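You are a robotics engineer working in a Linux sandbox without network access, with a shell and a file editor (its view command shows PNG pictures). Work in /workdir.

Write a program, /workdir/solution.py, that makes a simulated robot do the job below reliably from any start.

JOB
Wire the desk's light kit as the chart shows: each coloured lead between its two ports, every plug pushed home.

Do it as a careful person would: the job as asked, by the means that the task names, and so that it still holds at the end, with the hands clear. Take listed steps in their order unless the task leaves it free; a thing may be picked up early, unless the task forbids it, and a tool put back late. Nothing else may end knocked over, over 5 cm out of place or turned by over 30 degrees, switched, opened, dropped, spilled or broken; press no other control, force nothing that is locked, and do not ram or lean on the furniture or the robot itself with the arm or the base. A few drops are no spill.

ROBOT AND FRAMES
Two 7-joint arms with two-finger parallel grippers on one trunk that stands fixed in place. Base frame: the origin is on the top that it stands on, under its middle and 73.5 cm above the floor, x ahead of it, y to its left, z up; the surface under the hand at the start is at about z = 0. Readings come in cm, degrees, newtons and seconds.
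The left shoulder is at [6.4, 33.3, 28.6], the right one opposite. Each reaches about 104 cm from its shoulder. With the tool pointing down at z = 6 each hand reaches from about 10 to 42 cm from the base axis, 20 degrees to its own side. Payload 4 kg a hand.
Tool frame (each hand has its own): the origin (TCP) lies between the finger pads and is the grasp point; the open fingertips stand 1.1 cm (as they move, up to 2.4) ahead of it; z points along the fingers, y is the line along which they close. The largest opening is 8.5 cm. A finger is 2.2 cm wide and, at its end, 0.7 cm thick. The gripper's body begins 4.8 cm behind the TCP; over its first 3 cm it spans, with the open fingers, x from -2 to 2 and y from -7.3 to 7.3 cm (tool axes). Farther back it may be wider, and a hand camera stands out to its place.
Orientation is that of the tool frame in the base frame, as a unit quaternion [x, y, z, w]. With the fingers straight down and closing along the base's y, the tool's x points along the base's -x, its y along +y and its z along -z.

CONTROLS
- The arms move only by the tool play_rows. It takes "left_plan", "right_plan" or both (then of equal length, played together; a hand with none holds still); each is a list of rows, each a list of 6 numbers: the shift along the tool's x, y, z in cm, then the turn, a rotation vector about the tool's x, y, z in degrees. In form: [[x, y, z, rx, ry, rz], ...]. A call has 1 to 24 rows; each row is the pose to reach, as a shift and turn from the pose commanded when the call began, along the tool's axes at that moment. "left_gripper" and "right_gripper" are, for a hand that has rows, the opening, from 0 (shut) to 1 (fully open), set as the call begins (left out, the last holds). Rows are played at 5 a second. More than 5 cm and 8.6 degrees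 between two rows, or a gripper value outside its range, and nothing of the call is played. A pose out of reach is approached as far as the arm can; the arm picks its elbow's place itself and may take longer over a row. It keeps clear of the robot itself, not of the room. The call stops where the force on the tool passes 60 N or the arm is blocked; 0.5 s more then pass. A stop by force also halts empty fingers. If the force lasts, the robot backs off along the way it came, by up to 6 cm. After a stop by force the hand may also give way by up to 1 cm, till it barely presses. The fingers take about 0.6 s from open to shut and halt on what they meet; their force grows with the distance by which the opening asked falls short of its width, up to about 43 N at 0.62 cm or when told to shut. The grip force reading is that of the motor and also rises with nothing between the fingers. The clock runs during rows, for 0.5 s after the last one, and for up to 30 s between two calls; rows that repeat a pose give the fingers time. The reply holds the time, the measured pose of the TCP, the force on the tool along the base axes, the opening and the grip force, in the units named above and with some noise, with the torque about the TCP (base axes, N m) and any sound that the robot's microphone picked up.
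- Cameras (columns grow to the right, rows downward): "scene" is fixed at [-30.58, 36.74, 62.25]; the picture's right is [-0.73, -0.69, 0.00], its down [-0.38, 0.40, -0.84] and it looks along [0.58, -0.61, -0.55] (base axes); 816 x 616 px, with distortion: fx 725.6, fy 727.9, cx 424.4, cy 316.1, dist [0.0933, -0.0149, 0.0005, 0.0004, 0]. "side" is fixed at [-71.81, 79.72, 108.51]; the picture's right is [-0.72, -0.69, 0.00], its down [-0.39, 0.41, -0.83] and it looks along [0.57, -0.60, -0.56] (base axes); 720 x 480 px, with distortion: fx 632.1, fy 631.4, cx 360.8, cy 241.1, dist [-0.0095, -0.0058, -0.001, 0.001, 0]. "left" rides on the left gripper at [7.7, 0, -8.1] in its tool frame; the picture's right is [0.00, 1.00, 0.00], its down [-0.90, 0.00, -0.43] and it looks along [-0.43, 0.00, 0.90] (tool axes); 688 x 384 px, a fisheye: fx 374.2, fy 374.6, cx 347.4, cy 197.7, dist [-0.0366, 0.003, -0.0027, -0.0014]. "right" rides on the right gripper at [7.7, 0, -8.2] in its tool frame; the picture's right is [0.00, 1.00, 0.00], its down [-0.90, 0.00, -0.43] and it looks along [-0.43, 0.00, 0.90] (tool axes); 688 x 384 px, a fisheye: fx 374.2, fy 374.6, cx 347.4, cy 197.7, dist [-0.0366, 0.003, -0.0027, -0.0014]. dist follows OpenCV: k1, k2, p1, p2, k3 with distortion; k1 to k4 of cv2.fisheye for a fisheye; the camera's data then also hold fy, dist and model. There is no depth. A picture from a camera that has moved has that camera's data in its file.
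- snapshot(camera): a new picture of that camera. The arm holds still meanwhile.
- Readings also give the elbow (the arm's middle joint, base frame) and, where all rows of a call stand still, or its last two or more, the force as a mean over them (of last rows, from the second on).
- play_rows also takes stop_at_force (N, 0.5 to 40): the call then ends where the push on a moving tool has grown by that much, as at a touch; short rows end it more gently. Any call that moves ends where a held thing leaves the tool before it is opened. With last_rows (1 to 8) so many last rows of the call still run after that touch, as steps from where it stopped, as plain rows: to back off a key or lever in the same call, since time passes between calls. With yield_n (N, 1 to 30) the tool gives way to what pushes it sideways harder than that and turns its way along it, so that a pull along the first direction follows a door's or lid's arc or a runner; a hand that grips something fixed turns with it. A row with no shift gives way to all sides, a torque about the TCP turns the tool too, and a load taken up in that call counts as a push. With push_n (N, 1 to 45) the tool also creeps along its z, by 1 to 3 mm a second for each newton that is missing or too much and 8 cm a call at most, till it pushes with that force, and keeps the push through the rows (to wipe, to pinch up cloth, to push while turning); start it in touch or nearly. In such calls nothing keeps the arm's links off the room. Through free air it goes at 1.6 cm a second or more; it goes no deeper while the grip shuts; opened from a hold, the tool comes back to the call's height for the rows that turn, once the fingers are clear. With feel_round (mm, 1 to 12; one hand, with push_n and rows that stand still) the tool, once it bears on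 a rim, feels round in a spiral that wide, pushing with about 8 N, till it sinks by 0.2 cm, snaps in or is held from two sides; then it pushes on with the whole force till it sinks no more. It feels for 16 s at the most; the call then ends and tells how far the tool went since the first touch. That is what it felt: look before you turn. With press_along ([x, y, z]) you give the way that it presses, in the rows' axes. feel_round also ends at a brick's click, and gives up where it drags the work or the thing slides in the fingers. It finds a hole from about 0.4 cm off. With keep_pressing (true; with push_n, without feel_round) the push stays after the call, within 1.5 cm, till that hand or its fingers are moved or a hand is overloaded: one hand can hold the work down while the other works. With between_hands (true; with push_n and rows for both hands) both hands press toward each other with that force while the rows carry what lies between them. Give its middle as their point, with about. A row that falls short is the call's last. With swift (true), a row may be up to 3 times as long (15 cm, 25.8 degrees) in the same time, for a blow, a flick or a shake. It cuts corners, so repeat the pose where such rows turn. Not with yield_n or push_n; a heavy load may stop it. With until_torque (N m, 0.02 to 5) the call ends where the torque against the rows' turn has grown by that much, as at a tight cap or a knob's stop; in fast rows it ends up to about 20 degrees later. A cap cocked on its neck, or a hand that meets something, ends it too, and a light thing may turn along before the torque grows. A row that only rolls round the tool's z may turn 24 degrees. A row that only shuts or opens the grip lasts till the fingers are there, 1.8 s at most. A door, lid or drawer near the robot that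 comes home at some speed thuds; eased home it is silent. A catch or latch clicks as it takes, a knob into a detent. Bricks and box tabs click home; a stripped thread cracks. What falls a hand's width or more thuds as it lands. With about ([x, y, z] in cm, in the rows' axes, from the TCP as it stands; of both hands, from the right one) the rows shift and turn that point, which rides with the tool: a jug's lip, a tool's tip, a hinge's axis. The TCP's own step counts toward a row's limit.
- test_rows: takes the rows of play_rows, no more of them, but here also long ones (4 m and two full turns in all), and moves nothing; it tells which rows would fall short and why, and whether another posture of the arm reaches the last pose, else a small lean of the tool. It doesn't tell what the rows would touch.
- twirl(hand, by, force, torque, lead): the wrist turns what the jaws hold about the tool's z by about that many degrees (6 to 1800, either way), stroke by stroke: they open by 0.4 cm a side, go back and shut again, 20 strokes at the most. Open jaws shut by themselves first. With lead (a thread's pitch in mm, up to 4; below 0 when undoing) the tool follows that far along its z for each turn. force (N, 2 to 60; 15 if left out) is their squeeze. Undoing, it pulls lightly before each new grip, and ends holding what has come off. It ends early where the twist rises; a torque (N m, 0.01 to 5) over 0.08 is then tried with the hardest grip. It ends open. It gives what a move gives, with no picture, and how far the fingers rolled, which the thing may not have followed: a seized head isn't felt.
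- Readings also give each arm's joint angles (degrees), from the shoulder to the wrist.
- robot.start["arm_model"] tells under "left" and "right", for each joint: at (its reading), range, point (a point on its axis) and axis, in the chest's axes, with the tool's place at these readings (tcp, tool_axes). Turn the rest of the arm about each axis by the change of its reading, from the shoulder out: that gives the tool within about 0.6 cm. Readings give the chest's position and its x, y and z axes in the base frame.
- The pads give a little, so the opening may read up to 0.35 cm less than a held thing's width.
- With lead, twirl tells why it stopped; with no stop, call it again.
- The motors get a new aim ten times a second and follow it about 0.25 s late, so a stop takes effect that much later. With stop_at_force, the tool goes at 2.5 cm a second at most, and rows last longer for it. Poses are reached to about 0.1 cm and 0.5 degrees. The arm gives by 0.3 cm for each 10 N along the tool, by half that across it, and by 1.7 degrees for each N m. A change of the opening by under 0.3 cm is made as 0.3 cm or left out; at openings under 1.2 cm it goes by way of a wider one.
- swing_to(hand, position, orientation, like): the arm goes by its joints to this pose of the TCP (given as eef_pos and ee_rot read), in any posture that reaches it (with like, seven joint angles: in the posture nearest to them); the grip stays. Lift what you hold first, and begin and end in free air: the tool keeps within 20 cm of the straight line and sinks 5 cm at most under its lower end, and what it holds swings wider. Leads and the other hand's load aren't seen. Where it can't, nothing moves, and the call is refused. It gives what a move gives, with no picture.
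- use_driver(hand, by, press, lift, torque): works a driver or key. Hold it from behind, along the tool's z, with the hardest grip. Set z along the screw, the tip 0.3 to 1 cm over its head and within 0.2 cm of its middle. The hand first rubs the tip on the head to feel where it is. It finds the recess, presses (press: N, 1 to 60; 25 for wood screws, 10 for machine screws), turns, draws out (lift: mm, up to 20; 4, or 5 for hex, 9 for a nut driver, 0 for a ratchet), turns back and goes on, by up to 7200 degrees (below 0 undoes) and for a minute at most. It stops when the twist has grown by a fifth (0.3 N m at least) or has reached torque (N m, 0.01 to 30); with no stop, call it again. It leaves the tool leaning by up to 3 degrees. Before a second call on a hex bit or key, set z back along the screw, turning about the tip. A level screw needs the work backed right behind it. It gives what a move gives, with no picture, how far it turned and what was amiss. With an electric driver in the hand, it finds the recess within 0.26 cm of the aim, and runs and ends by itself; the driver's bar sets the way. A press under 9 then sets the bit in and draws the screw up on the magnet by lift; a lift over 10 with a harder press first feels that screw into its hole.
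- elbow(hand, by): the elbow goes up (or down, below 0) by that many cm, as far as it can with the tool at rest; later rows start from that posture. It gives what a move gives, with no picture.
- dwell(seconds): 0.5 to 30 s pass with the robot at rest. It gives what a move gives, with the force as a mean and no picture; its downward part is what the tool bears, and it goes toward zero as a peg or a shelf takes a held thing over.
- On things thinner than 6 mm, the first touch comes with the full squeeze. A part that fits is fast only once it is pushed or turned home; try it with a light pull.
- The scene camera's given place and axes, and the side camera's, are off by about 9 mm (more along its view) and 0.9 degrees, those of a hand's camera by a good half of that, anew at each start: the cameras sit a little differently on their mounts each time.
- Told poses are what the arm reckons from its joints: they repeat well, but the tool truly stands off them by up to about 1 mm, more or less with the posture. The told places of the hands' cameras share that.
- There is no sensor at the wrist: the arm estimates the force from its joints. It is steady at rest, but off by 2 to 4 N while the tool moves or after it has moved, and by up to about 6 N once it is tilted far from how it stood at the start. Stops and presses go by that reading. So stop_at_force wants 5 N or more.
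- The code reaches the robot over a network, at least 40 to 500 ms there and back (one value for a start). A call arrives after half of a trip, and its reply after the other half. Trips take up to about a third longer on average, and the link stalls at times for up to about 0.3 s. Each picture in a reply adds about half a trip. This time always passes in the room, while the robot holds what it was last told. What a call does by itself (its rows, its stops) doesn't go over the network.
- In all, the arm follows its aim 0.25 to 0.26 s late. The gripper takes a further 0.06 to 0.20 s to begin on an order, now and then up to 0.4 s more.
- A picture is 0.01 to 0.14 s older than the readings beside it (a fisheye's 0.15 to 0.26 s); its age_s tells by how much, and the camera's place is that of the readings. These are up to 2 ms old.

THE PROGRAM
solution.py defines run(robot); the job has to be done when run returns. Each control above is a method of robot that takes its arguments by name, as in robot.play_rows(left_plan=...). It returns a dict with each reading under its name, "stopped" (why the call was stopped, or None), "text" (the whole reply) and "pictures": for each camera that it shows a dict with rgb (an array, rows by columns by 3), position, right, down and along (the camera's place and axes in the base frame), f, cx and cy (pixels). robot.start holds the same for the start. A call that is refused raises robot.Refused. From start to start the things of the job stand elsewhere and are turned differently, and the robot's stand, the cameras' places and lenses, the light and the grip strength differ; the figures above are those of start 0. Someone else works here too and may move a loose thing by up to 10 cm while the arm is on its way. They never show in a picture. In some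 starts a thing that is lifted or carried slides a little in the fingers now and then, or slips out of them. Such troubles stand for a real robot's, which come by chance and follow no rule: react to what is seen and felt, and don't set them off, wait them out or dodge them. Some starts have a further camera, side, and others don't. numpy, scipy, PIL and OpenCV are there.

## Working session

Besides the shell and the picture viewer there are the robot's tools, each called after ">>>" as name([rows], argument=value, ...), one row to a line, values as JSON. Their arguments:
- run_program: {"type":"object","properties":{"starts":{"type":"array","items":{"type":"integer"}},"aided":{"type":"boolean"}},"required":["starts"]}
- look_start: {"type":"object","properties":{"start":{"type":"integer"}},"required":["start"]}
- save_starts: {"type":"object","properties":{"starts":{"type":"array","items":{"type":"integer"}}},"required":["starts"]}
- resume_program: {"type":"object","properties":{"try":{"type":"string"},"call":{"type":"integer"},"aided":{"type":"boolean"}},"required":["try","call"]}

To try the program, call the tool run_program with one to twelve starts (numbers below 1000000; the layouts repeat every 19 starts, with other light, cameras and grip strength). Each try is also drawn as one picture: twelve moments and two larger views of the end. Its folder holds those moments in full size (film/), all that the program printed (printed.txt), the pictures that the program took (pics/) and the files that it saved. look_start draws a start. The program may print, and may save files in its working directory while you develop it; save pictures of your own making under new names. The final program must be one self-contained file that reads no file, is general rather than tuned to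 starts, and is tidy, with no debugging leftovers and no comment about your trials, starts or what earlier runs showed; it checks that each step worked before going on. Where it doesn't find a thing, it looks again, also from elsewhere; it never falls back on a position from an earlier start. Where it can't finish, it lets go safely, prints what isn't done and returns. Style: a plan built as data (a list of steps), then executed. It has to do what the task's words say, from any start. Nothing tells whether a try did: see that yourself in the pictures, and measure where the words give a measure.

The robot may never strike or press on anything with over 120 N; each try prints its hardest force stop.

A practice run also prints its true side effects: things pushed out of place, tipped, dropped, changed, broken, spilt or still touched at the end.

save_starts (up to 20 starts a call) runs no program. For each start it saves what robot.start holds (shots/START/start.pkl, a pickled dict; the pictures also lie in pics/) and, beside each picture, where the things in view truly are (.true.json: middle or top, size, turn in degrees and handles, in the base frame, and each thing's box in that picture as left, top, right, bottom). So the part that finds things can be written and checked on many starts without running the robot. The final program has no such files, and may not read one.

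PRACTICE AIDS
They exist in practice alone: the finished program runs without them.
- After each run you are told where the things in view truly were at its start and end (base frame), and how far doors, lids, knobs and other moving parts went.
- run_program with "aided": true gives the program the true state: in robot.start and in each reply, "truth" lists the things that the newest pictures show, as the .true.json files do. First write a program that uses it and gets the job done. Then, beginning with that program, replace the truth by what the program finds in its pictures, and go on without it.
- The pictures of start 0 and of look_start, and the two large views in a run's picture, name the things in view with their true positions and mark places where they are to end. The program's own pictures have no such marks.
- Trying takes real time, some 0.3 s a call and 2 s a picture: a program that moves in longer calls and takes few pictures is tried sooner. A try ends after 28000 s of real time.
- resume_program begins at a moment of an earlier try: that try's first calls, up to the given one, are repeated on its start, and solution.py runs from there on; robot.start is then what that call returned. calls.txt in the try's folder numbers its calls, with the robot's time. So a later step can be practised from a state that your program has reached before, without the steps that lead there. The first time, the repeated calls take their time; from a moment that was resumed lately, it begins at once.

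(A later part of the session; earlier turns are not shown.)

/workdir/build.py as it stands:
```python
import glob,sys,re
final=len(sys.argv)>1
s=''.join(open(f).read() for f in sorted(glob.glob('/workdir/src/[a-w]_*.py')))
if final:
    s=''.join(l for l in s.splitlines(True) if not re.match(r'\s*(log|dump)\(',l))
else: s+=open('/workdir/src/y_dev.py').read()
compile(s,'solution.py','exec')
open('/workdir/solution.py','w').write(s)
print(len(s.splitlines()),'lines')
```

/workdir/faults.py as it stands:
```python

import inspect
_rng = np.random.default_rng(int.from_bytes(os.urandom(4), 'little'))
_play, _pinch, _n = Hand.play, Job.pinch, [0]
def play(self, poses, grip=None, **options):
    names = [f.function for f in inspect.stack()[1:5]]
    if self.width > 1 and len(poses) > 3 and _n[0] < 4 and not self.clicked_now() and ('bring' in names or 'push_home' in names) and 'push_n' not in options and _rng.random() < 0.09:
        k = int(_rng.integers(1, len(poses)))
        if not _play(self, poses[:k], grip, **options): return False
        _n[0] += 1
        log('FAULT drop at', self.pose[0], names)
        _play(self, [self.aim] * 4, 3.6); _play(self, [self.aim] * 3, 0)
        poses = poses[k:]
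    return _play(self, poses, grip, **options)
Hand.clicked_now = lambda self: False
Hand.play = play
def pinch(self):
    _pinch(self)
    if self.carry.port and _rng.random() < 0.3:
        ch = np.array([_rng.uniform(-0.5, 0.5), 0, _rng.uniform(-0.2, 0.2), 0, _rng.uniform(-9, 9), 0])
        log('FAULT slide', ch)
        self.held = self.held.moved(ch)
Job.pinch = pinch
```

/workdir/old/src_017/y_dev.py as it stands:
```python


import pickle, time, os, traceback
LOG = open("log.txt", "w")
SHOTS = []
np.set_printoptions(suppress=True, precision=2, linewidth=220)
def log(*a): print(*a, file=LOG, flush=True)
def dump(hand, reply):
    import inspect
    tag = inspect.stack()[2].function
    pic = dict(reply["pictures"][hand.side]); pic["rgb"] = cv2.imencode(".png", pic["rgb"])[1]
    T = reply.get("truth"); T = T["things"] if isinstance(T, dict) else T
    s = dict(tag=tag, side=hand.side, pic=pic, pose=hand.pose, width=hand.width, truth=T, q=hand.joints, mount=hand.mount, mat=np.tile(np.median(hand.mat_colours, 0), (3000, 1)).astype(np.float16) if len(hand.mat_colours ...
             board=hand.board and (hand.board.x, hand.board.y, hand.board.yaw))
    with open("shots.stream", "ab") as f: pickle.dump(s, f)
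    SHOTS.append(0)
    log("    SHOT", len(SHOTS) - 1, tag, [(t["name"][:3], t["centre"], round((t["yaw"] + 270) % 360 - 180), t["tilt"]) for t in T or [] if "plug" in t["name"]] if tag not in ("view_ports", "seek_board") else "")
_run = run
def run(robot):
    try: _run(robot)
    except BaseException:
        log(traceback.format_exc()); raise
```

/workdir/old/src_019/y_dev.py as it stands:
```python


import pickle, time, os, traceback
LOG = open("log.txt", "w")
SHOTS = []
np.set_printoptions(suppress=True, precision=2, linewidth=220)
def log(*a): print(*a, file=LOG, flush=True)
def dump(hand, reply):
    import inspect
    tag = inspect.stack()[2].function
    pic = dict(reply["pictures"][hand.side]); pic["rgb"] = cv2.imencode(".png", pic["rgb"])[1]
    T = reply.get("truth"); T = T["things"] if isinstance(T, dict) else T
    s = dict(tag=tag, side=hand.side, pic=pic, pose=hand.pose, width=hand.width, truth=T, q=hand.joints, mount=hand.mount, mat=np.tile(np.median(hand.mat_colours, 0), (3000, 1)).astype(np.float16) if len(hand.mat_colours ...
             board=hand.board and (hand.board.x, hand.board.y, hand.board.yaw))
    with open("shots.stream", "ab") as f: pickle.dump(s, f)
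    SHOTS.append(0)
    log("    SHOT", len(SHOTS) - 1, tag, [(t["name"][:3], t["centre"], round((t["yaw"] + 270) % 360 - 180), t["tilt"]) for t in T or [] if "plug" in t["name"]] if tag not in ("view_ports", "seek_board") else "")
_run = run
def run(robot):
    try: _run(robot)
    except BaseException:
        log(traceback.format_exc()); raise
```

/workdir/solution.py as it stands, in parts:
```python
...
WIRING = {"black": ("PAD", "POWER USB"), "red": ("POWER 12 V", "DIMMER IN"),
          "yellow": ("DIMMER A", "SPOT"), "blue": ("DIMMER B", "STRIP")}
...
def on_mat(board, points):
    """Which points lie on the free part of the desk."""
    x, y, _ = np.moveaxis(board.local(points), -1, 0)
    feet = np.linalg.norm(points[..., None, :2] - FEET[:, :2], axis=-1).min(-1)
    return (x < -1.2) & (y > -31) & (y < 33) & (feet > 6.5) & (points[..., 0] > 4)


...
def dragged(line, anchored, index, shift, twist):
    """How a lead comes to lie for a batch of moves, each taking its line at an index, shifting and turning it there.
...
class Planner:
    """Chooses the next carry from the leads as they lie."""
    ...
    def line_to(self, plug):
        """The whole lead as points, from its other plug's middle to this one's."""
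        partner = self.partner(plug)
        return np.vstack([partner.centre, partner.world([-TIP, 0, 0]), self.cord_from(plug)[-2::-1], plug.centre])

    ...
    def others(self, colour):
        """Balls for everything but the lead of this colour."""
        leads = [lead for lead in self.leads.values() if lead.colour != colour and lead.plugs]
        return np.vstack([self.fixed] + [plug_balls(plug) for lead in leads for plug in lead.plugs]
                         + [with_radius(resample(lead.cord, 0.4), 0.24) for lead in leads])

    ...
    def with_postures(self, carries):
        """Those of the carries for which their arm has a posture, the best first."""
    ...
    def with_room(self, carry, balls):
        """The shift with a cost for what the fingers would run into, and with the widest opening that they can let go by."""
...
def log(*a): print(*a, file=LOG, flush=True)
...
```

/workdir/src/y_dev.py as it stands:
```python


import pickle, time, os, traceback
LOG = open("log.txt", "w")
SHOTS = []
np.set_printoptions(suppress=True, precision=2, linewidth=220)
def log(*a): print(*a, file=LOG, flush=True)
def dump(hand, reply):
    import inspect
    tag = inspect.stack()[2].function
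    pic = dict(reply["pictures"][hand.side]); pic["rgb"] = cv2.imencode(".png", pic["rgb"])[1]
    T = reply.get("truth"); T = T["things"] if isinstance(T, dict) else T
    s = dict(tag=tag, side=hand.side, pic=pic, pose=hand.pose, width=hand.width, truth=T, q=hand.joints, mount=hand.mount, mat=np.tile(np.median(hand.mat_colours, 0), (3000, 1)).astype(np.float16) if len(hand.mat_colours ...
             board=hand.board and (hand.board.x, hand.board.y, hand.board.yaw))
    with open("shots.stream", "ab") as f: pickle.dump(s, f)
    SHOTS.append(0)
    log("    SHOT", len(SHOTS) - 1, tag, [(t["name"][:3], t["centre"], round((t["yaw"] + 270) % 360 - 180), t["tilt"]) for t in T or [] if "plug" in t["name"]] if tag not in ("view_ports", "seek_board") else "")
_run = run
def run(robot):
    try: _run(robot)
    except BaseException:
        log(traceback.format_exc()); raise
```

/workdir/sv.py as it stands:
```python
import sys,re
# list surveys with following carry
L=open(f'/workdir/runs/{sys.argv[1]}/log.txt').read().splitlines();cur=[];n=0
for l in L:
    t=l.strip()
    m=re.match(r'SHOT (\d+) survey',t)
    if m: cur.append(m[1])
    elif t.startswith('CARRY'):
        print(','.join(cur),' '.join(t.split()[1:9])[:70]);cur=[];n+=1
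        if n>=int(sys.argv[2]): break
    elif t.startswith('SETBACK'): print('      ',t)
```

>>> run_program(starts=[283,302,321,282,281,274,277,278,284,303,285,280])

```text
start 283: the program ran to its end; ended at 613 s after 301 calls; force stops 0; side effects: none; picture: runs/019_start283/film.png
truly, at the start (base frame, cm): black lead middle [26.3, 5.9, 0.3]; black plug middle [29.4, 18.0, 0.6], turned -16.0 degrees; black plug middle [29.0, -6.1, 0.6], turned -158.0 degrees; red lead middle [23.6, 10.8, 0.5]; red plug middle [22.0, 23.1, 0.7], turned 3.0 degrees; red plug middle [30.6, 0.4, 0.7], turned -142.0 degrees; yellow lead middle [13.1, -16.3, 0.3]; yellow plug middle [17.3, -4.6, 0.7], turned -24.0 degrees; yellow plug middle [14.4, -28.8, 0.7], turned -170.0 degrees; blue lead middle [23.4, -26.8, 0.3]; blue plug middle [26.4, -14.7, 0.7], turned -18.0 degrees; blue plug middle [25.9, -39.1, 0.7], turned -164.0 degrees; amber bulb middle [41.5, -51.3, 4.7], turned -90.0 degrees; white bulb middle [33.5, -51.3, 4.7], turned -90.0 degrees; amber bulb middle [25.5, -51.3, 4.7], turned -90.0 degrees; end cap middle [42.5, -57.8, 1.4], turned -90.0 degrees
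truly, at the end (base frame, cm): black lead middle [24.0, 12.0, 2.9]; black plug middle [31.0, 16.0, 3.7], turned -90.0 degrees; black plug middle [31.0, 7.2, 3.7], turned -90.0 degrees; red lead middle [23.9, -2.5, 2.9]; red plug middle [31.0, 1.2, 3.7], turned -90.0 degrees; red plug middle [31.0, -6.5, 3.7], turned -90.0 degrees; yellow lead middle [24.1, -16.5, 3.1]; yellow plug middle [31.0, -11.0, 3.7], turned -90.0 degrees; yellow plug middle [31.0, -22.0, 3.7], turned -90.0 degrees; blue lead middle [24.4, -21.9, 2.9]; blue plug middle [31.0, -15.5, 3.7], turned -90.0 degrees; blue plug middle [31.0, -28.1, 3.7], turned -90.0 degrees; amber bulb middle [25.5, -51.3, 4.7], turned -90.0 degrees; white bulb middle [33.5, -51.3, 4.7], turned -90.0 degrees; white bulb middle [17.5, -51.3, 4.7], turned -90.0 degrees; amber bulb middle [41.5, -51.3, 4.7], turned -90.0 degrees
All four leads are wired as the chart shows, with every plug home.

start 302: the program ran to its end; ended at 695 s after 316 calls; force stops 0; side effects: none; picture: runs/019_start302/film.png
truly, at the start (base frame, cm): black lead middle [26.3, 5.9, 0.3]; black plug middle [29.4, 18.0, 0.6], turned -16.0 degrees; black plug middle [29.0, -6.1, 0.6], turned -158.0 degrees; red lead middle [23.6, 10.8, 0.5]; red plug middle [22.0, 23.1, 0.7], turned 3.0 degrees; red plug middle [30.6, 0.4, 0.7], turned -142.0 degrees; yellow lead middle [13.1, -16.3, 0.3]; yellow plug middle [17.3, -4.6, 0.7], turned -24.0 degrees; yellow plug middle [14.4, -28.8, 0.7], turned -170.0 degrees; blue lead middle [23.4, -26.8, 0.3]; blue plug middle [26.4, -14.7, 0.7], turned -18.0 degrees; blue plug middle [25.9, -39.1, 0.7], turned -164.0 degrees; amber bulb middle [41.5, -51.3, 4.7], turned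 -90.0 degrees; white bulb middle [33.5, -51.3, 4.7], turned -90.0 degrees; end cap middle [42.5, -57.8, 1.4], turned -90.0 degrees; amber bulb middle [25.5, -51.3, 4.7], turned -90.0 degrees
truly, at the end (base frame, cm): black lead middle [23.9, 11.6, 2.7]; black plug middle [31.0, 16.0, 3.7], turned -90.0 degrees; black plug middle [31.0, 7.2, 3.7], turned -90.0 degrees; red lead middle [23.9, -2.5, 2.9]; red plug middle [31.0, 1.2, 3.7], turned -90.0 degrees; red plug middle [31.0, -6.5, 3.7], turned -90.0 degrees; yellow lead middle [24.1, -16.5, 2.9]; yellow plug middle [31.0, -11.0, 3.7], turned -90.0 degrees; yellow plug middle [31.0, -22.0, 3.7], turned -90.0 degrees; blue lead middle [24.4, -21.9, 2.7]; blue plug middle [31.0, -15.5, 3.6], turned -90.0 degrees; blue plug middle [31.0, -28.1, 3.7], turned -90.0 degrees; amber bulb middle [25.5, -51.3, 4.7], turned -90.0 degrees; white bulb middle [33.5, -51.3, 4.7], turned -90.0 degrees; white bulb middle [17.5, -51.3, 4.7], turned -90.0 degrees; amber bulb middle [41.5, -51.3, 4.7], turned -90.0 degrees
bring: it slipped out of the fingers
All four leads are wired as the chart shows, with every plug home.

start 321: the program ran to its end; ended at 600 s after 292 calls; force stops 0; side effects: none; picture: runs/019_start321/film.png
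truly, at the start (base frame, cm): black lead middle [26.3, 5.9, 0.3]; black plug middle [29.4, 18.0, 0.6], turned -16.0 degrees; black plug middle [29.0, -6.1, 0.6], turned -158.0 degrees; red lead middle [23.6, 10.8, 0.5]; red plug middle [22.0, 23.1, 0.7], turned 3.0 degrees; red plug middle [30.6, 0.4, 0.7], turned -142.0 degrees; yellow lead middle [13.1, -16.3, 0.3]; yellow plug middle [17.3, -4.5, 0.7], turned -24.0 degrees; yellow plug middle [14.4, -28.7, 0.7], turned -170.0 degrees; blue lead middle [23.4, -26.8, 0.3]; blue plug middle [26.4, -14.7, 0.7], turned -18.0 degrees; blue plug middle [25.9, -39.1, 0.7], turned -164.0 degrees; amber bulb middle [41.5, -51.3, 4.7], turned -90.0 degrees; white bulb middle [33.5, -51.3, 4.7], turned -90.0 degrees; end cap middle [42.5, -57.8, 1.4], turned -90.0 degrees; amber bulb middle [25.5, -51.3, 4.7], turned -90.0 degrees
truly, at the end (base frame, cm): black lead middle [24.0, 11.0, 2.7]; black plug middle [31.0, 16.0, 3.7], turned -90.0 degrees; black plug middle [31.0, 7.2, 3.7], turned -90.0 degrees; red lead middle [24.0, -2.4, 2.7]; red plug middle [31.0, 1.2, 3.6], turned -90.0 degrees; red plug middle [31.0, -6.5, 3.7], turned -90.0 degrees; yellow lead middle [24.1, -16.5, 3.1]; yellow plug middle [31.0, -11.0, 3.7], turned -90.0 degrees; yellow plug middle [31.0, -22.0, 3.7], turned -90.0 degrees; blue lead middle [24.4, -21.9, 2.9]; blue plug middle [31.0, -15.5, 3.7], turned -90.0 degrees; blue plug middle [31.0, -28.1, 3.7], turned -90.0 degrees; amber bulb middle [25.5, -51.3, 4.7], turned -90.0 degrees; white bulb middle [33.5, -51.3, 4.7], turned -90.0 degrees; white bulb middle [17.5, -51.3, 4.7], turned -90.0 degrees; amber bulb middle [41.5, -51.3, 4.7], turned -90.0 degrees
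All four leads are wired as the chart shows, with every plug home.

start 282: the program ran to its end; ended at 596 s after 261 calls; force stops 0; side effects: none; picture: runs/019_start282/film.png
truly, at the start (base frame, cm): black lead middle [14.4, 2.3, 0.3]; black plug middle [15.3, 14.7, 0.6], turned -9.0 degrees; black plug middle [18.9, -9.4, 0.6], turned -156.0 degrees; red lead middle [10.7, -3.3, 0.5]; red plug middle [18.2, 6.6, 0.7], turned -43.0 degrees; red plug middle [8.4, -15.5, 0.7], turned 173.0 degrees; yellow lead middle [13.1, -22.4, 0.3]; yellow plug middle [12.9, -9.9, 0.7], turned -3.0 degrees; yellow plug middle [18.7, -33.6, 0.7], turned -149.0 degrees; blue lead middle [24.7, -25.3, 0.3]; blue plug middle [25.5, -12.8, 0.7], turned -8.0 degrees; blue plug middle [29.4, -36.9, 0.7], turned -154.0 degrees; amber bulb middle [41.5, -51.3, 4.7], turned -90.0 degrees; white bulb middle [33.5, -51.3, 4.7], turned -90.0 degrees; end cap middle [42.5, -57.8, 1.4], turned -90.0 degrees; amber bulb middle [25.5, -51.3, 4.7], turned -90.0 degrees
truly, at the end (base frame, cm): black lead middle [23.9, 11.6, 2.8]; black plug middle [31.0, 16.0, 3.6], turned -90.0 degrees; black plug middle [31.0, 7.2, 3.7], turned -90.0 degrees; red lead middle [23.9, -2.4, 3.0]; red plug middle [31.0, 1.2, 3.7], turned -90.0 degrees; red plug middle [31.0, -6.5, 3.7], turned -90.0 degrees; yellow lead middle [24.1, -16.5, 3.0]; yellow plug middle [31.0, -11.0, 3.7], turned -90.0 degrees; yellow plug middle [31.0, -22.0, 3.7], turned -90.0 degrees; blue lead middle [24.4, -21.8, 2.9]; blue plug middle [31.0, -15.5, 3.7], turned -90.0 degrees; blue plug middle [31.0, -28.1, 3.7], turned -90.0 degrees; amber bulb middle [25.5, -51.3, 4.7], turned -90.0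 degrees; white bulb middle [33.5, -51.3, 4.7], turned -90.0 degrees; white bulb middle [17.5, -51.3, 4.7], turned -90.0 degrees; amber bulb middle [41.5, -51.3, 4.7], turned -90.0 degrees
All four leads are wired as the chart shows, with every plug home.

start 281: the program ran to its end; ended at 644 s after 314 calls; force stops 0; side effects: none; picture: runs/019_start281/film.png
truly, at the start (base frame, cm): black lead middle [21.9, -3.8, 0.3]; black plug middle [25.0, 8.3, 0.6], turned -19.0 degrees; black plug middle [24.3, -16.0, 0.6], turned -164.0 degrees; red lead middle [8.2, -7.5, 0.3]; red plug middle [7.9, 5.0, 0.7], turned -3.0 degrees; red plug middle [13.9, -18.7, 0.7], turned -149.0 degrees; yellow lead middle [16.1, -35.8, 0.3]; yellow plug middle [18.9, -23.6, 0.7], turned -17.0 degrees; yellow plug middle [18.9, -48.0, 0.7], turned -163.0 degrees; blue lead middle [22.5, -36.9, 0.3]; blue plug middle [24.8, -24.6, 0.7], turned -15.0 degrees; blue plug middle [25.7, -49.0, 0.7], turned -161.0 degrees; amber bulb middle [36.5, -61.3, 4.7], turned -90.0 degrees; white bulb middle [28.5, -61.3, 4.7], turned -90.0 degrees; amber bulb middle [20.5, -61.3, 4.7], turned -90.0 degrees; end cap middle [37.5, -67.8, 1.4], turned -90.0 degrees
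truly, at the end (base frame, cm): black lead middle [18.9, 1.6, 3.0]; black plug middle [26.0, 6.0, 3.7], turned -90.0 degrees; black plug middle [26.0, -2.8, 3.7], turned -90.0 degrees; red lead middle [18.9, -12.9, 2.7]; red plug middle [26.0, -8.8, 3.6], turned -90.0 degrees; red plug middle [26.0, -16.5, 3.7], turned -90.0 degrees; yellow lead middle [19.1, -26.7, 3.0]; yellow plug middle [26.0, -21.0, 3.7], turned -90.0 degrees; yellow plug middle [26.0, -32.0, 3.7], turned -90.0 degrees; blue lead middle [19.4, -31.9, 2.8]; blue plug middle [26.0, -25.5, 3.7], turned -89.0 degrees; blue plug middle [26.0, -38.1, 3.7], turned -90.0 degrees; white bulb middle [28.5, -61.3, 4.7], turned -90.0 degrees; amber bulb middle [20.5, -61.3, 4.7], turned -90.0 degrees; amber bulb middle [36.5, -61.3, 4.7], turned -90.0 degrees; white bulb middle [12.5, -61.3, 4.7], turned -90.0 degrees
All four leads are wired as the chart shows, with every plug home.

start 274: the program ran to its end; ended at 637 s after 302 calls; force stops 0; side effects: none; picture: runs/019_start274/film.png
truly, at the start (base frame, cm): black lead middle [27.5, -8.2, 0.3]; black plug middle [30.1, 4.0, 0.6], turned -17.0 degrees; black plug middle [30.4, -20.4, 0.6], turned -162.0 degrees; red lead middle [11.8, -13.7, 0.3]; red plug middle [16.7, -2.2, 0.7], turned -27.0 degrees; red plug middle [12.4, -26.2, 0.7], turned -173.0 degrees; yellow lead middle [14.6, -31.5, 0.3]; yellow plug middle [19.5, -20.1, 0.7], turned -28.0 degrees; yellow plug middle [15.0, -44.0, 0.7], turned -173.0 degrees; blue lead middle [24.9, -40.6, 0.3]; blue plug middle [26.5, -28.3, 0.7], turned -12.0 degrees; blue plug middle [28.7, -52.5, 0.7], turned -158.0 degrees; white bulb middle [33.5, -66.3,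 4.7], turned -90.0 degrees; castor socket middle [37.6, 14.4, 2.0], turned -90.0 degrees; amber bulb middle [41.5, -66.3, 4.7], turned -90.0 degrees; castor socket middle [33.0, 10.0, 2.0], turned -90.0 degrees
truly, at the end (base frame, cm): black lead middle [23.9, -3.4, 3.0]; black plug middle [31.0, 1.0, 3.7], turned -90.0 degrees; black plug middle [31.0, -7.8, 3.7], turned -90.0 degrees; red lead middle [23.9, -17.3, 2.8]; red plug middle [31.0, -13.8, 3.7], turned -90.0 degrees; red plug middle [31.0, -21.5, 3.7], turned -90.0 degrees; yellow lead middle [24.1, -31.4, 3.1]; yellow plug middle [31.0, -26.0, 3.7], turned -90.0 degrees; yellow plug middle [31.0, -37.0, 3.7], turned -90.0 degrees; blue lead middle [24.4, -36.8, 2.9]; blue plug middle [31.0, -30.5, 3.7], turned -90.0 degrees; blue plug middle [31.0, -43.1, 3.7], turned -90.0 degrees; amber bulb middle [25.5, -66.3, 4.7], turned -90.0 degrees; white bulb middle [33.5, -66.3, 4.7], turned -90.0 degrees; white bulb middle [17.5, -66.3, 4.7], turned -90.0 degrees; castor holder middle [29.8, 61.7, 1.7], turned -90.0 degrees
All four leads are wired as the chart shows, with every plug home.

start 277: the program ran to its end; ended at 741 s after 357 calls; force stops 0; side effects: none; picture: runs/019_start277/film.png
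truly, at the start (base frame, cm): black lead middle [26.9, -3.0, 0.3]; black plug middle [30.6, 8.9, 0.6], turned -21.0 degrees; black plug middle [28.8, -15.3, 0.6], turned -167.0 degrees; red lead middle [17.5, -3.7, 0.3]; red plug middle [19.8, 8.6, 0.7], turned -15.0 degrees; red plug middle [20.7, -15.8, 0.7], turned -161.0 degrees; yellow lead middle [17.2, -35.7, 0.3]; yellow plug middle [21.8, -24.2, 0.7], turned -24.0 degrees; yellow plug middle [17.9, -48.1, 0.7], turned -171.0 degrees; blue lead middle [18.1, -29.3, 0.5]; blue plug middle [13.9, -17.5, 0.7], turned 14.0 degrees; blue plug middle [26.9, -38.3, 0.7], turned -133.0 degrees; amber bulb middle [41.5, -61.3, 4.7], turned -90.0 degrees; white bulb middle [33.5, -61.3, 4.7], turned -90.0 degrees; amber bulb middle [25.5, -61.3, 4.7], turned -90.0 degrees; end cap middle [42.5, -67.8, 1.4], turned -90.0 degrees
truly, at the end (base frame, cm): black lead middle [23.9, 1.6, 3.0]; black plug middle [31.0, 6.0, 3.7], turned -90.0 degrees; black plug middle [31.0, -2.8, 3.7], turned -90.0 degrees; red lead middle [23.9, -12.7, 3.0]; red plug middle [31.0, -8.8, 3.7], turned -90.0 degrees; red plug middle [31.0, -16.5, 3.7], turned -90.0 degrees; yellow lead middle [24.1, -26.5, 3.1]; yellow plug middle [31.0, -21.0, 3.7], turned -90.0 degrees; yellow plug middle [31.0, -32.0, 3.7], turned -90.0 degrees; blue lead middle [24.4, -31.9, 3.0]; blue plug middle [31.0, -25.5, 3.7], turned -89.0 degrees; blue plug middle [31.0, -38.1, 3.7], turned -90.0 degrees; amber bulb middle [25.5, -61.3, 4.7], turned -90.0 degrees; white bulb middle [33.5, -61.3, 4.7], turned -90.0 degrees; white bulb middle [17.5, -61.3, 4.7], turned -90.0 degrees; amber bulb middle [41.5, -61.3, 4.7], turned -90.0 degrees
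bring: the lead is caught, or the arm can't go on
All four leads are wired as the chart shows, with every plug home.

start 278: the program ran to its end; ended at 640 s after 299 calls; force stops 0; side effects: none; picture: runs/019_start278/film.png
truly, at the start (base frame, cm): black lead middle [25.0, -13.2, 0.3]; black plug middle [27.8, -1.0, 0.6], turned -17.0 degrees; black plug middle [27.8, -25.4, 0.6], turned -163.0 degrees; red lead middle [18.5, -10.5, 0.3]; red plug middle [23.4, 1.0, 0.7], turned -27.0 degrees; red plug middle [19.1, -23.0, 0.7], turned -173.0 degrees; yellow lead middle [17.5, -45.0, 0.3]; yellow plug middle [19.6, -32.7, 0.7], turned -14.0 degrees; yellow plug middle [20.9, -57.0, 0.7], turned -160.0 degrees; blue lead middle [24.6, -46.1, 0.3]; blue plug middle [29.5, -34.6, 0.7], turned -27.0 degrees; blue plug middle [25.2, -58.6, 0.7], turned -173.0 degrees; amber bulb middle [41.5, -71.3, 4.7], turned -90.0 degrees; white bulb middle [33.5, -71.3, 4.7], turned -90.0 degrees; amber bulb middle [25.5, -71.3, 4.7], turned -90.0 degrees; castor socket middle [33.0, 5.0, 2.0], turned -90.0 degrees
truly, at the end (base frame, cm): black lead middle [23.9, -8.4, 3.0]; black plug middle [31.0, -4.0, 3.7], turned -90.0 degrees; black plug middle [31.0, -12.8, 3.7], turned -90.0 degrees; red lead middle [24.0, -23.0, 3.0]; red plug middle [31.0, -18.8, 3.7], turned -90.0 degrees; red plug middle [31.0, -26.5, 3.7], turned -90.0 degrees; yellow lead middle [24.1, -36.5, 3.0]; yellow plug middle [31.0, -31.0, 3.7], turned -90.0 degrees; yellow plug middle [31.0, -42.0, 3.7], turned -90.0 degrees; blue lead middle [24.4, -41.9, 2.8]; blue plug middle [31.0, -35.5, 3.7], turned -90.0 degrees; blue plug middle [31.0, -48.1, 3.7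], turned -90.0 degrees; amber bulb middle [25.5, -71.3, 4.7], turned -90.0 degrees; castor holder middle [29.8, 56.7, 1.7], turned -90.0 degrees; white bulb middle [33.5, -71.3, 4.7], turned -90.0 degrees; white bulb middle [17.5, -71.3, 4.7], turned -90.0 degrees
All four leads are wired as the chart shows, with every plug home.

start 284: the program ran to its end; ended at 625 s after 301 calls; force stops 0; side effects: none; picture: runs/019_start284/film.png
truly, at the start (base frame, cm): black lead middle [26.5, -3.4, 0.3]; black plug middle [28.5, 8.9, 0.6], turned -14.0 degrees; black plug middle [30.1, -15.4, 0.6], turned -159.0 degrees; red lead middle [15.7, -3.6, 0.3]; red plug middle [21.4, 7.5, 0.7], turned -32.0 degrees; red plug middle [15.3, -16.1, 0.7], turned -177.0 degrees; yellow lead middle [17.3, -32.0, 0.3]; yellow plug middle [22.2, -20.5, 0.7], turned -28.0 degrees; yellow plug middle [17.8, -44.5, 0.7], turned -173.0 degrees; blue lead middle [24.6, -35.1, 0.3]; blue plug middle [28.5, -23.2, 0.7], turned -23.0 degrees; blue plug middle [26.1, -47.5, 0.7], turned -169.0 degrees; white bulb middle [33.5, -61.3, 4.7], turned -90.0 degrees; amber bulb middle [41.5, -61.3, 4.7], turned -90.0 degrees; amber bulb middle [25.5, -61.3, 4.7], turned -90.0 degrees; bulb holder middle [29.5, -61.3, 1.3], turned -90.0 degrees
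truly, at the end (base frame, cm): black lead middle [23.9, 1.6, 3.0]; black plug middle [31.0, 6.0, 3.7], turned -90.0 degrees; black plug middle [31.0, -2.8, 3.7], turned -90.0 degrees; red lead middle [23.9, -12.5, 2.9]; red plug middle [31.0, -8.8, 3.7], turned -90.0 degrees; red plug middle [31.0, -16.5, 3.7], turned -90.0 degrees; yellow lead middle [24.1, -26.0, 3.2]; yellow plug middle [31.0, -21.0, 3.7], turned -90.0 degrees; yellow plug middle [31.0, -32.0, 3.8], turned -90.0 degrees; blue lead middle [24.4, -31.9, 2.9]; blue plug middle [31.0, -25.5, 3.7], turned -90.0 degrees; blue plug middle [31.0, -38.1, 3.7], turned -90.0 degrees; amber bulb middle [25.5, -61.3, 4.7], turned -90.0 degrees; white bulb middle [33.5, -61.3, 4.7], turned -90.0 degrees; white bulb middle [17.5, -61.3, 4.7], turned -90.0 degrees; amber bulb middle [41.5, -61.3, 4.7], turned -90.0 degrees
All four leads are wired as the chart shows, with every plug home.

start 303: the program ran to its end; ended at 601 s after 299 calls; force stops 0; side effects: none; picture: runs/019_start303/film.png
truly, at the start (base frame, cm): black lead middle [26.5, -3.4, 0.3]; black plug middle [28.5, 8.9, 0.6], turned -14.0 degrees; black plug middle [30.1, -15.4, 0.6], turned -159.0 degrees; red lead middle [15.7, -3.6, 0.3]; red plug middle [21.4, 7.5, 0.7], turned -32.0 degrees; red plug middle [15.3, -16.1, 0.7], turned -177.0 degrees; yellow lead middle [17.3, -32.0, 0.3]; yellow plug middle [22.2, -20.5, 0.7], turned -28.0 degrees; yellow plug middle [17.8, -44.5, 0.7], turned -173.0 degrees; blue lead middle [24.6, -35.0, 0.3]; blue plug middle [28.5, -23.2, 0.7], turned -23.0 degrees; blue plug middle [26.1, -47.4, 0.7], turned -169.0 degrees; amber bulb middle [41.5, -61.3, 4.7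], turned -90.0 degrees; white bulb middle [33.5, -61.3, 4.7], turned -90.0 degrees; amber bulb middle [25.5, -61.3, 4.7], turned -90.0 degrees; bulb holder middle [29.5, -61.3, 1.3], turned -90.0 degrees
truly, at the end (base frame, cm): black lead middle [23.9, 1.6, 3.0]; black plug middle [31.0, 6.0, 3.7], turned -90.0 degrees; black plug middle [31.0, -2.8, 3.7], turned -90.0 degrees; red lead middle [23.9, -12.8, 2.7]; red plug middle [31.0, -8.8, 3.7], turned -90.0 degrees; red plug middle [31.0, -16.5, 3.7], turned -90.0 degrees; yellow lead middle [24.1, -26.5, 2.9]; yellow plug middle [31.0, -21.0, 3.6], turned -90.0 degrees; yellow plug middle [31.0, -32.0, 3.7], turned -90.0 degrees; blue lead middle [24.4, -31.8, 2.7]; blue plug middle [31.0, -25.5, 3.7], turned -90.0 degrees; blue plug middle [31.0, -38.1, 3.6], turned -90.0 degrees; amber bulb middle [25.5, -61.3, 4.7], turned -90.0 degrees; white bulb middle [33.5, -61.3, 4.7], turned -90.0 degrees; white bulb middle [17.5, -61.3, 4.7], turned -90.0 degrees; amber bulb middle [41.5, -61.3, 4.7], turned -90.0 degrees
All four leads are wired as the chart shows, with every plug home.

start 285: the program ran to its end; ended at 592 s after 279 calls; force stops 0; side effects: none; picture: runs/019_start285/film.png
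truly, at the start (base frame, cm): black lead middle [15.4, -0.6, 0.3]; black plug middle [17.2, 11.8, 0.6], turned -13.0 degrees; black plug middle [19.2, -12.5, 0.6], turned -158.0 degrees; red lead middle [21.1, 1.2, 0.3]; red plug middle [23.9, 13.4, 0.7], turned -17.0 degrees; red plug middle [23.9, -11.0, 0.7], turned -163.0 degrees; yellow lead middle [18.2, -31.8, 0.3]; yellow plug middle [20.0, -19.5, 0.7], turned -12.0 degrees; yellow plug middle [22.0, -43.8, 0.7], turned -158.0 degrees; blue lead middle [26.5, -16.4, 0.3]; blue plug middle [29.9, -4.3, 0.7], turned -20.0 degrees; blue plug middle [28.7, -28.7, 0.7], turned -166.0 degrees; amber bulb middle [41.5, -56.3, 4.7], turned -90.0 degrees; white bulb middle [33.5, -56.3, 4.7], turned -90.0 degrees; amber bulb middle [25.5, -56.3, 4.7], turned -90.0 degrees; bulb holder middle [29.5, -56.3, 1.3], turned -90.0 degrees
truly, at the end (base frame, cm): black lead middle [23.9, 6.6, 3.0]; black plug middle [31.0, 11.0, 3.7], turned -90.0 degrees; black plug middle [31.0, 2.2, 3.7], turned -90.0 degrees; red lead middle [23.9, -7.6, 2.9]; red plug middle [31.0, -3.8, 3.7], turned -90.0 degrees; red plug middle [31.0, -11.5, 3.7], turned -90.0 degrees; yellow lead middle [24.1, -21.5, 3.1]; yellow plug middle [31.0, -16.0, 3.7], turned -90.0 degrees; yellow plug middle [31.0, -27.0, 3.7], turned -90.0 degrees; blue lead middle [24.4, -26.8, 3.0]; blue plug middle [31.0, -20.5, 3.8], turned -89.0 degrees; blue plug middle [31.0, -33.1, 3.7], turned -90.0 degrees; amber bulb middle [25.5, -56.3, 4.7], turned -90.0 degrees; white bulb middle [33.5, -56.3, 4.7], turned -90.0 degrees; white bulb middle [17.5, -56.3, 4.7], turned -90.0 degrees; amber bulb middle [41.5, -56.3, 4.7], turned -90.0 degrees
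All four leads are wired as the chart shows, with every plug home.

start 280: the program ran to its end; ended at 559 s after 256 calls; force stops 0; side effects: none; picture: runs/019_start280/film.png
truly, at the start (base frame, cm): black lead middle [26.9, 1.7, 0.3]; black plug middle [29.7, 13.9, 0.6], turned -17.0 degrees; black plug middle [29.6, -10.5, 0.6], turned -163.0 degrees; red lead middle [10.8, -6.0, 0.3]; red plug middle [16.2, 5.3, 0.7], turned -30.0 degrees; red plug middle [10.8, -18.5, 0.7], turned -176.0 degrees; yellow lead middle [13.5, -20.5, 0.3]; yellow plug middle [15.4, -8.2, 0.7], turned -13.0 degrees; yellow plug middle [17.1, -32.5, 0.7], turned -159.0 degrees; blue lead middle [25.0, -29.0, 0.3]; blue plug middle [29.5, -17.3, 0.7], turned -26.0 degrees; blue plug middle [25.9, -41.4, 0.7], turned -171.0 degrees; amber bulb middle [41.5, -56.3, 4.7], turned -90.0 degrees; white bulb middle [33.5, -56.3, 4.7], turned -90.0 degrees; amber bulb middle [25.5, -56.3, 4.7], turned -90.0 degrees; end cap middle [42.5, -62.8, 1.4], turned -90.0 degrees
truly, at the end (base frame, cm): black lead middle [23.9, 6.6, 3.0]; black plug middle [31.0, 11.0, 3.7], turned -90.0 degrees; black plug middle [31.0, 2.2, 3.7], turned -90.0 degrees; red lead middle [23.9, -7.6, 3.0]; red plug middle [31.0, -3.8, 3.7], turned -90.0 degrees; red plug middle [31.0, -11.5, 3.7], turned -90.0 degrees; yellow lead middle [24.1, -21.5, 3.1]; yellow plug middle [31.0, -16.0, 3.7], turned -90.0 degrees; yellow plug middle [31.0, -27.0, 3.7], turned -90.0 degrees; blue lead middle [24.4, -26.9, 2.9]; blue plug middle [31.0, -20.5, 3.7], turned -90.0 degrees; blue plug middle [31.0, -33.1, 3.7], turned -90.0 degrees; amber bulb middle [25.5, -56.3, 4.7], turned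 -90.0 degrees; white bulb middle [33.5, -56.3, 4.7], turned -90.0 degrees; white bulb middle [17.5, -56.3, 4.7], turned -90.0 degrees; amber bulb middle [41.5, -56.3, 4.7], turned -90.0 degrees
All four leads are wired as the chart shows, with every plug home.
```

```bash
cd /workdir && python sm.py 019_start302 | cut -c1-200; python sm.py 019_start277 | cut -c1-200; grep -B14 -A12 "SETBACK" runs/019_start302/log.txt | grep -v "cand\|rank\|port " | cut -c1-330;  grep -B7 -A8 "SETBACK" runs/019_start277/log.txt | cut -c1-330; python sv.py 019_start302 14;python sv.py 019_start277 14
```

```text
== 019_start302
    0.19493171345457955  [-0.07, 0.17, -0.3 , -0.31, -0.07, -0.06] ,  [ 32.46, -11.06, -0.09]  [ 0.44, 0.09, -0.43, 0.35, 0.03, 0.11] ,  [ 32.42, -11.04, -0.09] 0.03649724802265972
 blu STRIP l 26,-39,-75 R~ o2.8 |t0.5 |p-0.13
 blu DIMMER B l 26,-15,47 R o2.8 |t0.43 |p0.02
 yel DIMMER A l 17,-5,66 R o2.8 |t0.45 |p-0.03
 yel SPOT l 15,-26,-108 R~ o2.8 |t0.41 |p-0.12
 bla SHIFT cord 26,1>18,2 l 29,18,73 R o1.7 |c 1.110
 bla PAD l 26,15,36 R o3.1 !!bring it slipped out of the fingers
 bla PAD l 26,15,37 R o3.1 |t0.61 |p0.03
 bla SHIFT>21,0 l 24,-2,-70 F o2.5 |tilt -6.1 q0.96
 red DIMMER IN l 29,1,-39 R~ o2.8 |t0.42 |p-0.09
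 bla SHIFT cord 21,3>23,6 l 21,-1,-83 F~ o1.7 |c -0.09
 bla POWER USB l 23,2,-60 R o3.1 |t0.9 |f-0.14
 red POWER 12 V l 17,10,98 R o2.3 |t0.5 |p-0.01
== 019_start277
    0.20730849103660484  [-0.05, 0.4 , -0.05, -0.34, -0.05, -0.43] ,  [ 32.5 , -21.12, -0.13]  [-0.28, -0.15, -1.66, 0.11, -0.14, -0.67] ,  [ 32.42, -21.02, -0.13] 0.05045411415943175
 blu STRIP l 27,-38,-43 R~ o2.8 r-10 |t0.64 |p-0.1
 blu DIMMER B l 15,-23,110 F~ o2.8 |t0.36 |p-0.11
 yel DIMMER A l 22,-24,66 R o2.3 |t0.39 |p-0.05
 yel SHIFT cord 19,-27>20,-25 l 17,-37,-99 F~ o1.7 |c 1.110
 yel SHIFT cord 19,-25>19,-19 l 20,-36,-85 F o1.7 |c -0.09
 yel SHIFT cord 17,-25>16,-20 l 17,-33,-92 F o1.7 |c -0.04
 yel SHIFT cord 16,-24>17,-14 l 14,-30,-109 F o1.7 |c -0.04
 yel SPOT l 10,-19,-151 R~ o2.8 |tilt -6.3 q0.97 !!bring the lead is caught, or the arm can't go on
 yel SPOT l 10,-19,-151 R~ o2.8 r-10 |tilt -5.1 q0.96 |t0.51 |p-0.09
 bla SHIFT cord 26,-7>20,0 l 29,-16,-76 R~ o1.7 |c 0.100
 bla POWER USB l 24,-9,-64 R o3.1 |t0.36 |p-0.07
 bla PAD l 29,10,33 R~ o2.6 |t0.43 |p-0.11
 red POWER 12 V l 20,9,76 R o2.8 |t0.41 |p-0.04
 red DIMMER IN l 20,-22,-75 R~ o2.8 |t0.35 |p-0.11
 step use left 366
 step approach left 366
      play left 3 3.0999999999999996 [ 24.48 -24.05  27.21] [ 24.45 -24.06  27.19] F [0.7, -0.2, 0.6] w 3.15 None  372.4
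      swing left [25.65 14.52 11.45] [ 0.   -0.02 -0.02] [ 33.  15. -11. 134.   6.  31. -85.] [ 33.  15. -11. 134.   6.  32. -85.] None 376.9
 step take_aim left 377
    SHOT 34 take_aim []
    aim [ 0.03 -0.11  0.  ] 0.1 0.99
    tilt -1.9 [0.04 0.04 0.23] 0.91
 step pinch left 377
      play left 2 None [25.67 14.41  8.45] [25.61 14.43  8.4 ] F [-0.6, -0.2, 0.9] w 3.15 None  378.9
      play left 16 None [25.67 14.41  2.45] [25.7  14.42  2.46] F [0.9, -0.2, 1.3] w 3.15 None  382.9
      play left 3 0 [25.67 14.41  2.45] [25.7  14.42  2.45] F [0.9, -0.3, 1.2] w 1.71 None  384.7
 step bring left 385
      play left 20 None [27.13 15.95  8.15] [25.68 14.37  6.5 ] F [1.1, -0.4, 0.8] w 0.0 None stopped in row 10 (left hand): the held thing left the tool; the commanded pose is now the measured one 387.2
SETBACK bring it slipped out of the fingers
 step put_back left 387
 step let_go left 387
      play left 3 3.0999999999999996 [25.68 14.37  6.5 ] [25.67 14.37  6.47] F [1.0, -0.5, 0.8] w 3.08 None  388.8
      play left 4 None [25.69 14.37 11.5 ] [25.66 14.38 11.5 ] F [0.2, -2.6, 0.0] w 3.08 None  390.4
      play left 1 None [25.69 14.37 12.  ] [25.68 14.43 12.04] F [0.9, -1.0, 0.9] w 3.08 None  391.4
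      play left 3 None [25.69 14.37 16.  ] [25.7 14.4 16. ] F [-0.4, -1.5, -0.3] w 3.08 None  393.0
 step survey left 393
      swing left [24.53  3.95 27.21] [ 0.05 -0.03  0.03] [ 47.   6. -16. 107.   7.  65. -66.] [ 42.   7. -21. 107.   8.  65. -67.] None 395.1
      play left 3 8.5 [24.53  3.95 27.21] [24.58  3.92 27.19] F [-0.6, -0.6, 1.6] w 8.5 None  397.1
    SHOT 35 survey []
      swing left [ 24.48 -24.05  27.21] [ 0.03 -0.03 -0.02] [ 76.  41.   4.  52.   2.  85. -73.] [ 76.  41.   3.  53.   3.  84. -74.] None 400.9
    SHOT 36 survey []
    tilt -6.3 [0.02 0.02 0.05] 0.97
 step pinch left 422
      play left 2 None [ 10.89 -18.63   8.61] [ 10.86 -18.6    8.61] F [-1.1, 0.2, -2.3] w 2.85 None  423.6
      play left 17 None [ 10.13 -19.05   2.67] [ 10.14 -19.03   2.66] F [-0.4, -0.7, -0.6] w 2.85 None  427.7
      play left 3 0 [ 10.13 -19.05   2.67] [ 10.14 -19.03   2.67] F [-0.4, -0.6, -0.4] w 1.35 None  429.5
 step bring left 430
      play left 24 None [ 14.29 -22.31   8.26] [ 13.61 -21.76   8.19] F [0.6, -0.1, -0.7] w 1.35 None  434.7
SETBACK bring the lead is caught, or the arm can't go on
 step put_back left 435
      play left 23 None [ 10.13 -19.05   2.67] [ 10.14 -19.06   2.74] F [0.2, -0.9, -0.1] w 1.35 None  440.0
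 step let_go left 440
      play left 3 2.8 [ 10.13 -19.05   2.67] [ 10.15 -19.06   2.75] F [0.2, -0.9, 0.0] w 2.85 None  441.4
      play left 4 None [ 10.77 -18.7    7.62] [ 10.78 -18.74   7.74] F [0.3, -0.9, -0.9] w 2.85 None  442.9
      play left 2 None [ 10.77 -18.7   12.  ] [ 10.78 -18.7   12.15] F [-0.1, -0.6, -0.9] w 2.85 None  443.9
      play left 3 None [ 10.77 -18.7   16.  ] [ 10.8  -18.74  16.11] F [-0.2, -1.0, -1.8] w 2.85 None  445.2
 step survey left 445
13,14 blue STRIP left [ 25.84 -39.12 0.7 ]
17,18 blue DIMMER B left [ 25.64 -14.59 0.7
21,22 yellow DIMMER A left [17.29 -4.54 0.7 ]
25,26 yellow SPOT left [ 15.31 -26.47 0.7 ]
29,30 black None left [29.38 18.17 0.6 ] 73
32,33 black PAD left [25.89 14.7 0.6 ] 36
       SETBACK bring it slipped out of the fingers
35,36 black PAD left [26.04 15.15 0.6 ] 37
39,40 black None left [23.96 -1.56 0.6 ] -70
42,43 red DIMMER IN left [29.27 0.75 0.7 ]
46,47 black None left [20.79 -0.87 0.6 ] -83
49,50 black POWER USB left [23.44 1.91 0.6 ]
53,54 red POWER 12 V left [17.35 9.88 0.7
13,14 blue STRIP left [ 26.95 -38.42 0.7 ]
17,18 blue DIMMER B left [ 15.16 -22.95 0.7
21,22 yellow DIMMER A left [ 21.91 -24.23 0.7
25,26 yellow None left [ 17.27 -37.26 0.7 ]
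28,29 yellow None left [ 20.31 -36.37 0.7 ]
31,32 yellow None left [ 17.46 -32.84 0.7 ]
34,35 yellow None left [ 14.06 -30.21 0.7 ]
37,38 yellow SPOT left [ 9.69 -19.26 0.7 ]
       SETBACK bring the lead is caught, or the arm can't go on
40,41 yellow SPOT left [ 9.65 -19.25 0.7 ]
44,45 black None left [ 28.91 -15.57 0.6 ]
47,48 black POWER USB left [24.15 -8.52 0.6 ]
51,52 black PAD left [29.25 10.29 0.6 ] 33
55,56 red POWER 12 V left [19.9 8.53 0.7
59,60 red DIMMER IN left [ 19.62 -22.43 0.7
```

View /workdir/runs/019_start283/film.png

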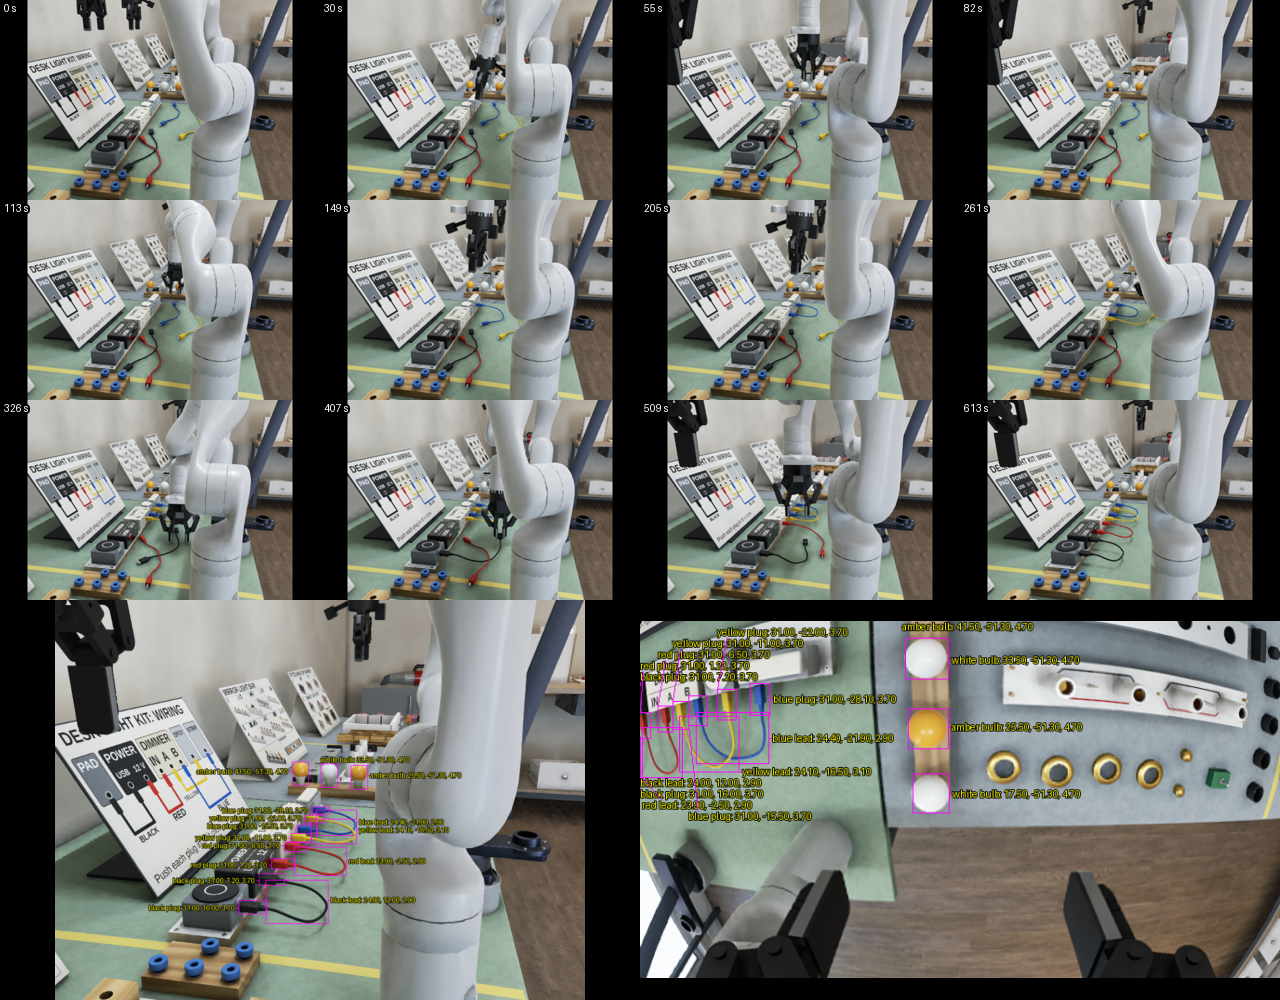

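```bash
cd /workdir && cat > shuffle.py <<'EOF'

_rng2 = np.random.default_rng(int.from_bytes(os.urandom(4), 'little'))
_choose, _left = Planner.choose, [int(c) for c in _rng2.permutation(4)[:3]] + [None]
def choose(self):
    while _left:
        k = _left.pop(0)
        if k is None:
            self.tries.clear(); log('FAULT shuffled []'); break
        plug = self.leads[list(WIRING)[k]].plugs[int(_rng2.integers(2))]
        line, balls = self.line_to(plug), self.others(plug.colour)
        tugs = [t for t in self.tugs(plug, line, balls) if 5 < abs(t[2]) < 11 and (4 < t[1] < 19)]
        if not tugs: continue
        carries, *moves = zip(*tugs)
        lines, headings, tight = dragged(line, False, *map(np.array, moves))
        ok = on_mat(self.board, lines).all(1) & (tight < 0.4)
        good = [self.with_room(c, balls) for c, o in zip(carries, ok) if o][:40]
        good = [replace(c, cost=float(_rng2.random())) for c in good if c.cost < 9]
        ways = self.with_postures(sorted(good, key=lambda c: c.cost))
        if ways: return ways
    return _choose(self)
Planner.choose = choose
EOF
python build.py && cat shuffle.py >> solution.py && sed 's/< 0.09/< 0.04/; s/< 0.3:/< 0.12:/' faults.py >> solution.py && python -c "compile(open('solution.py').read(),'s','exec')"
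```

```text
1558 lines
```

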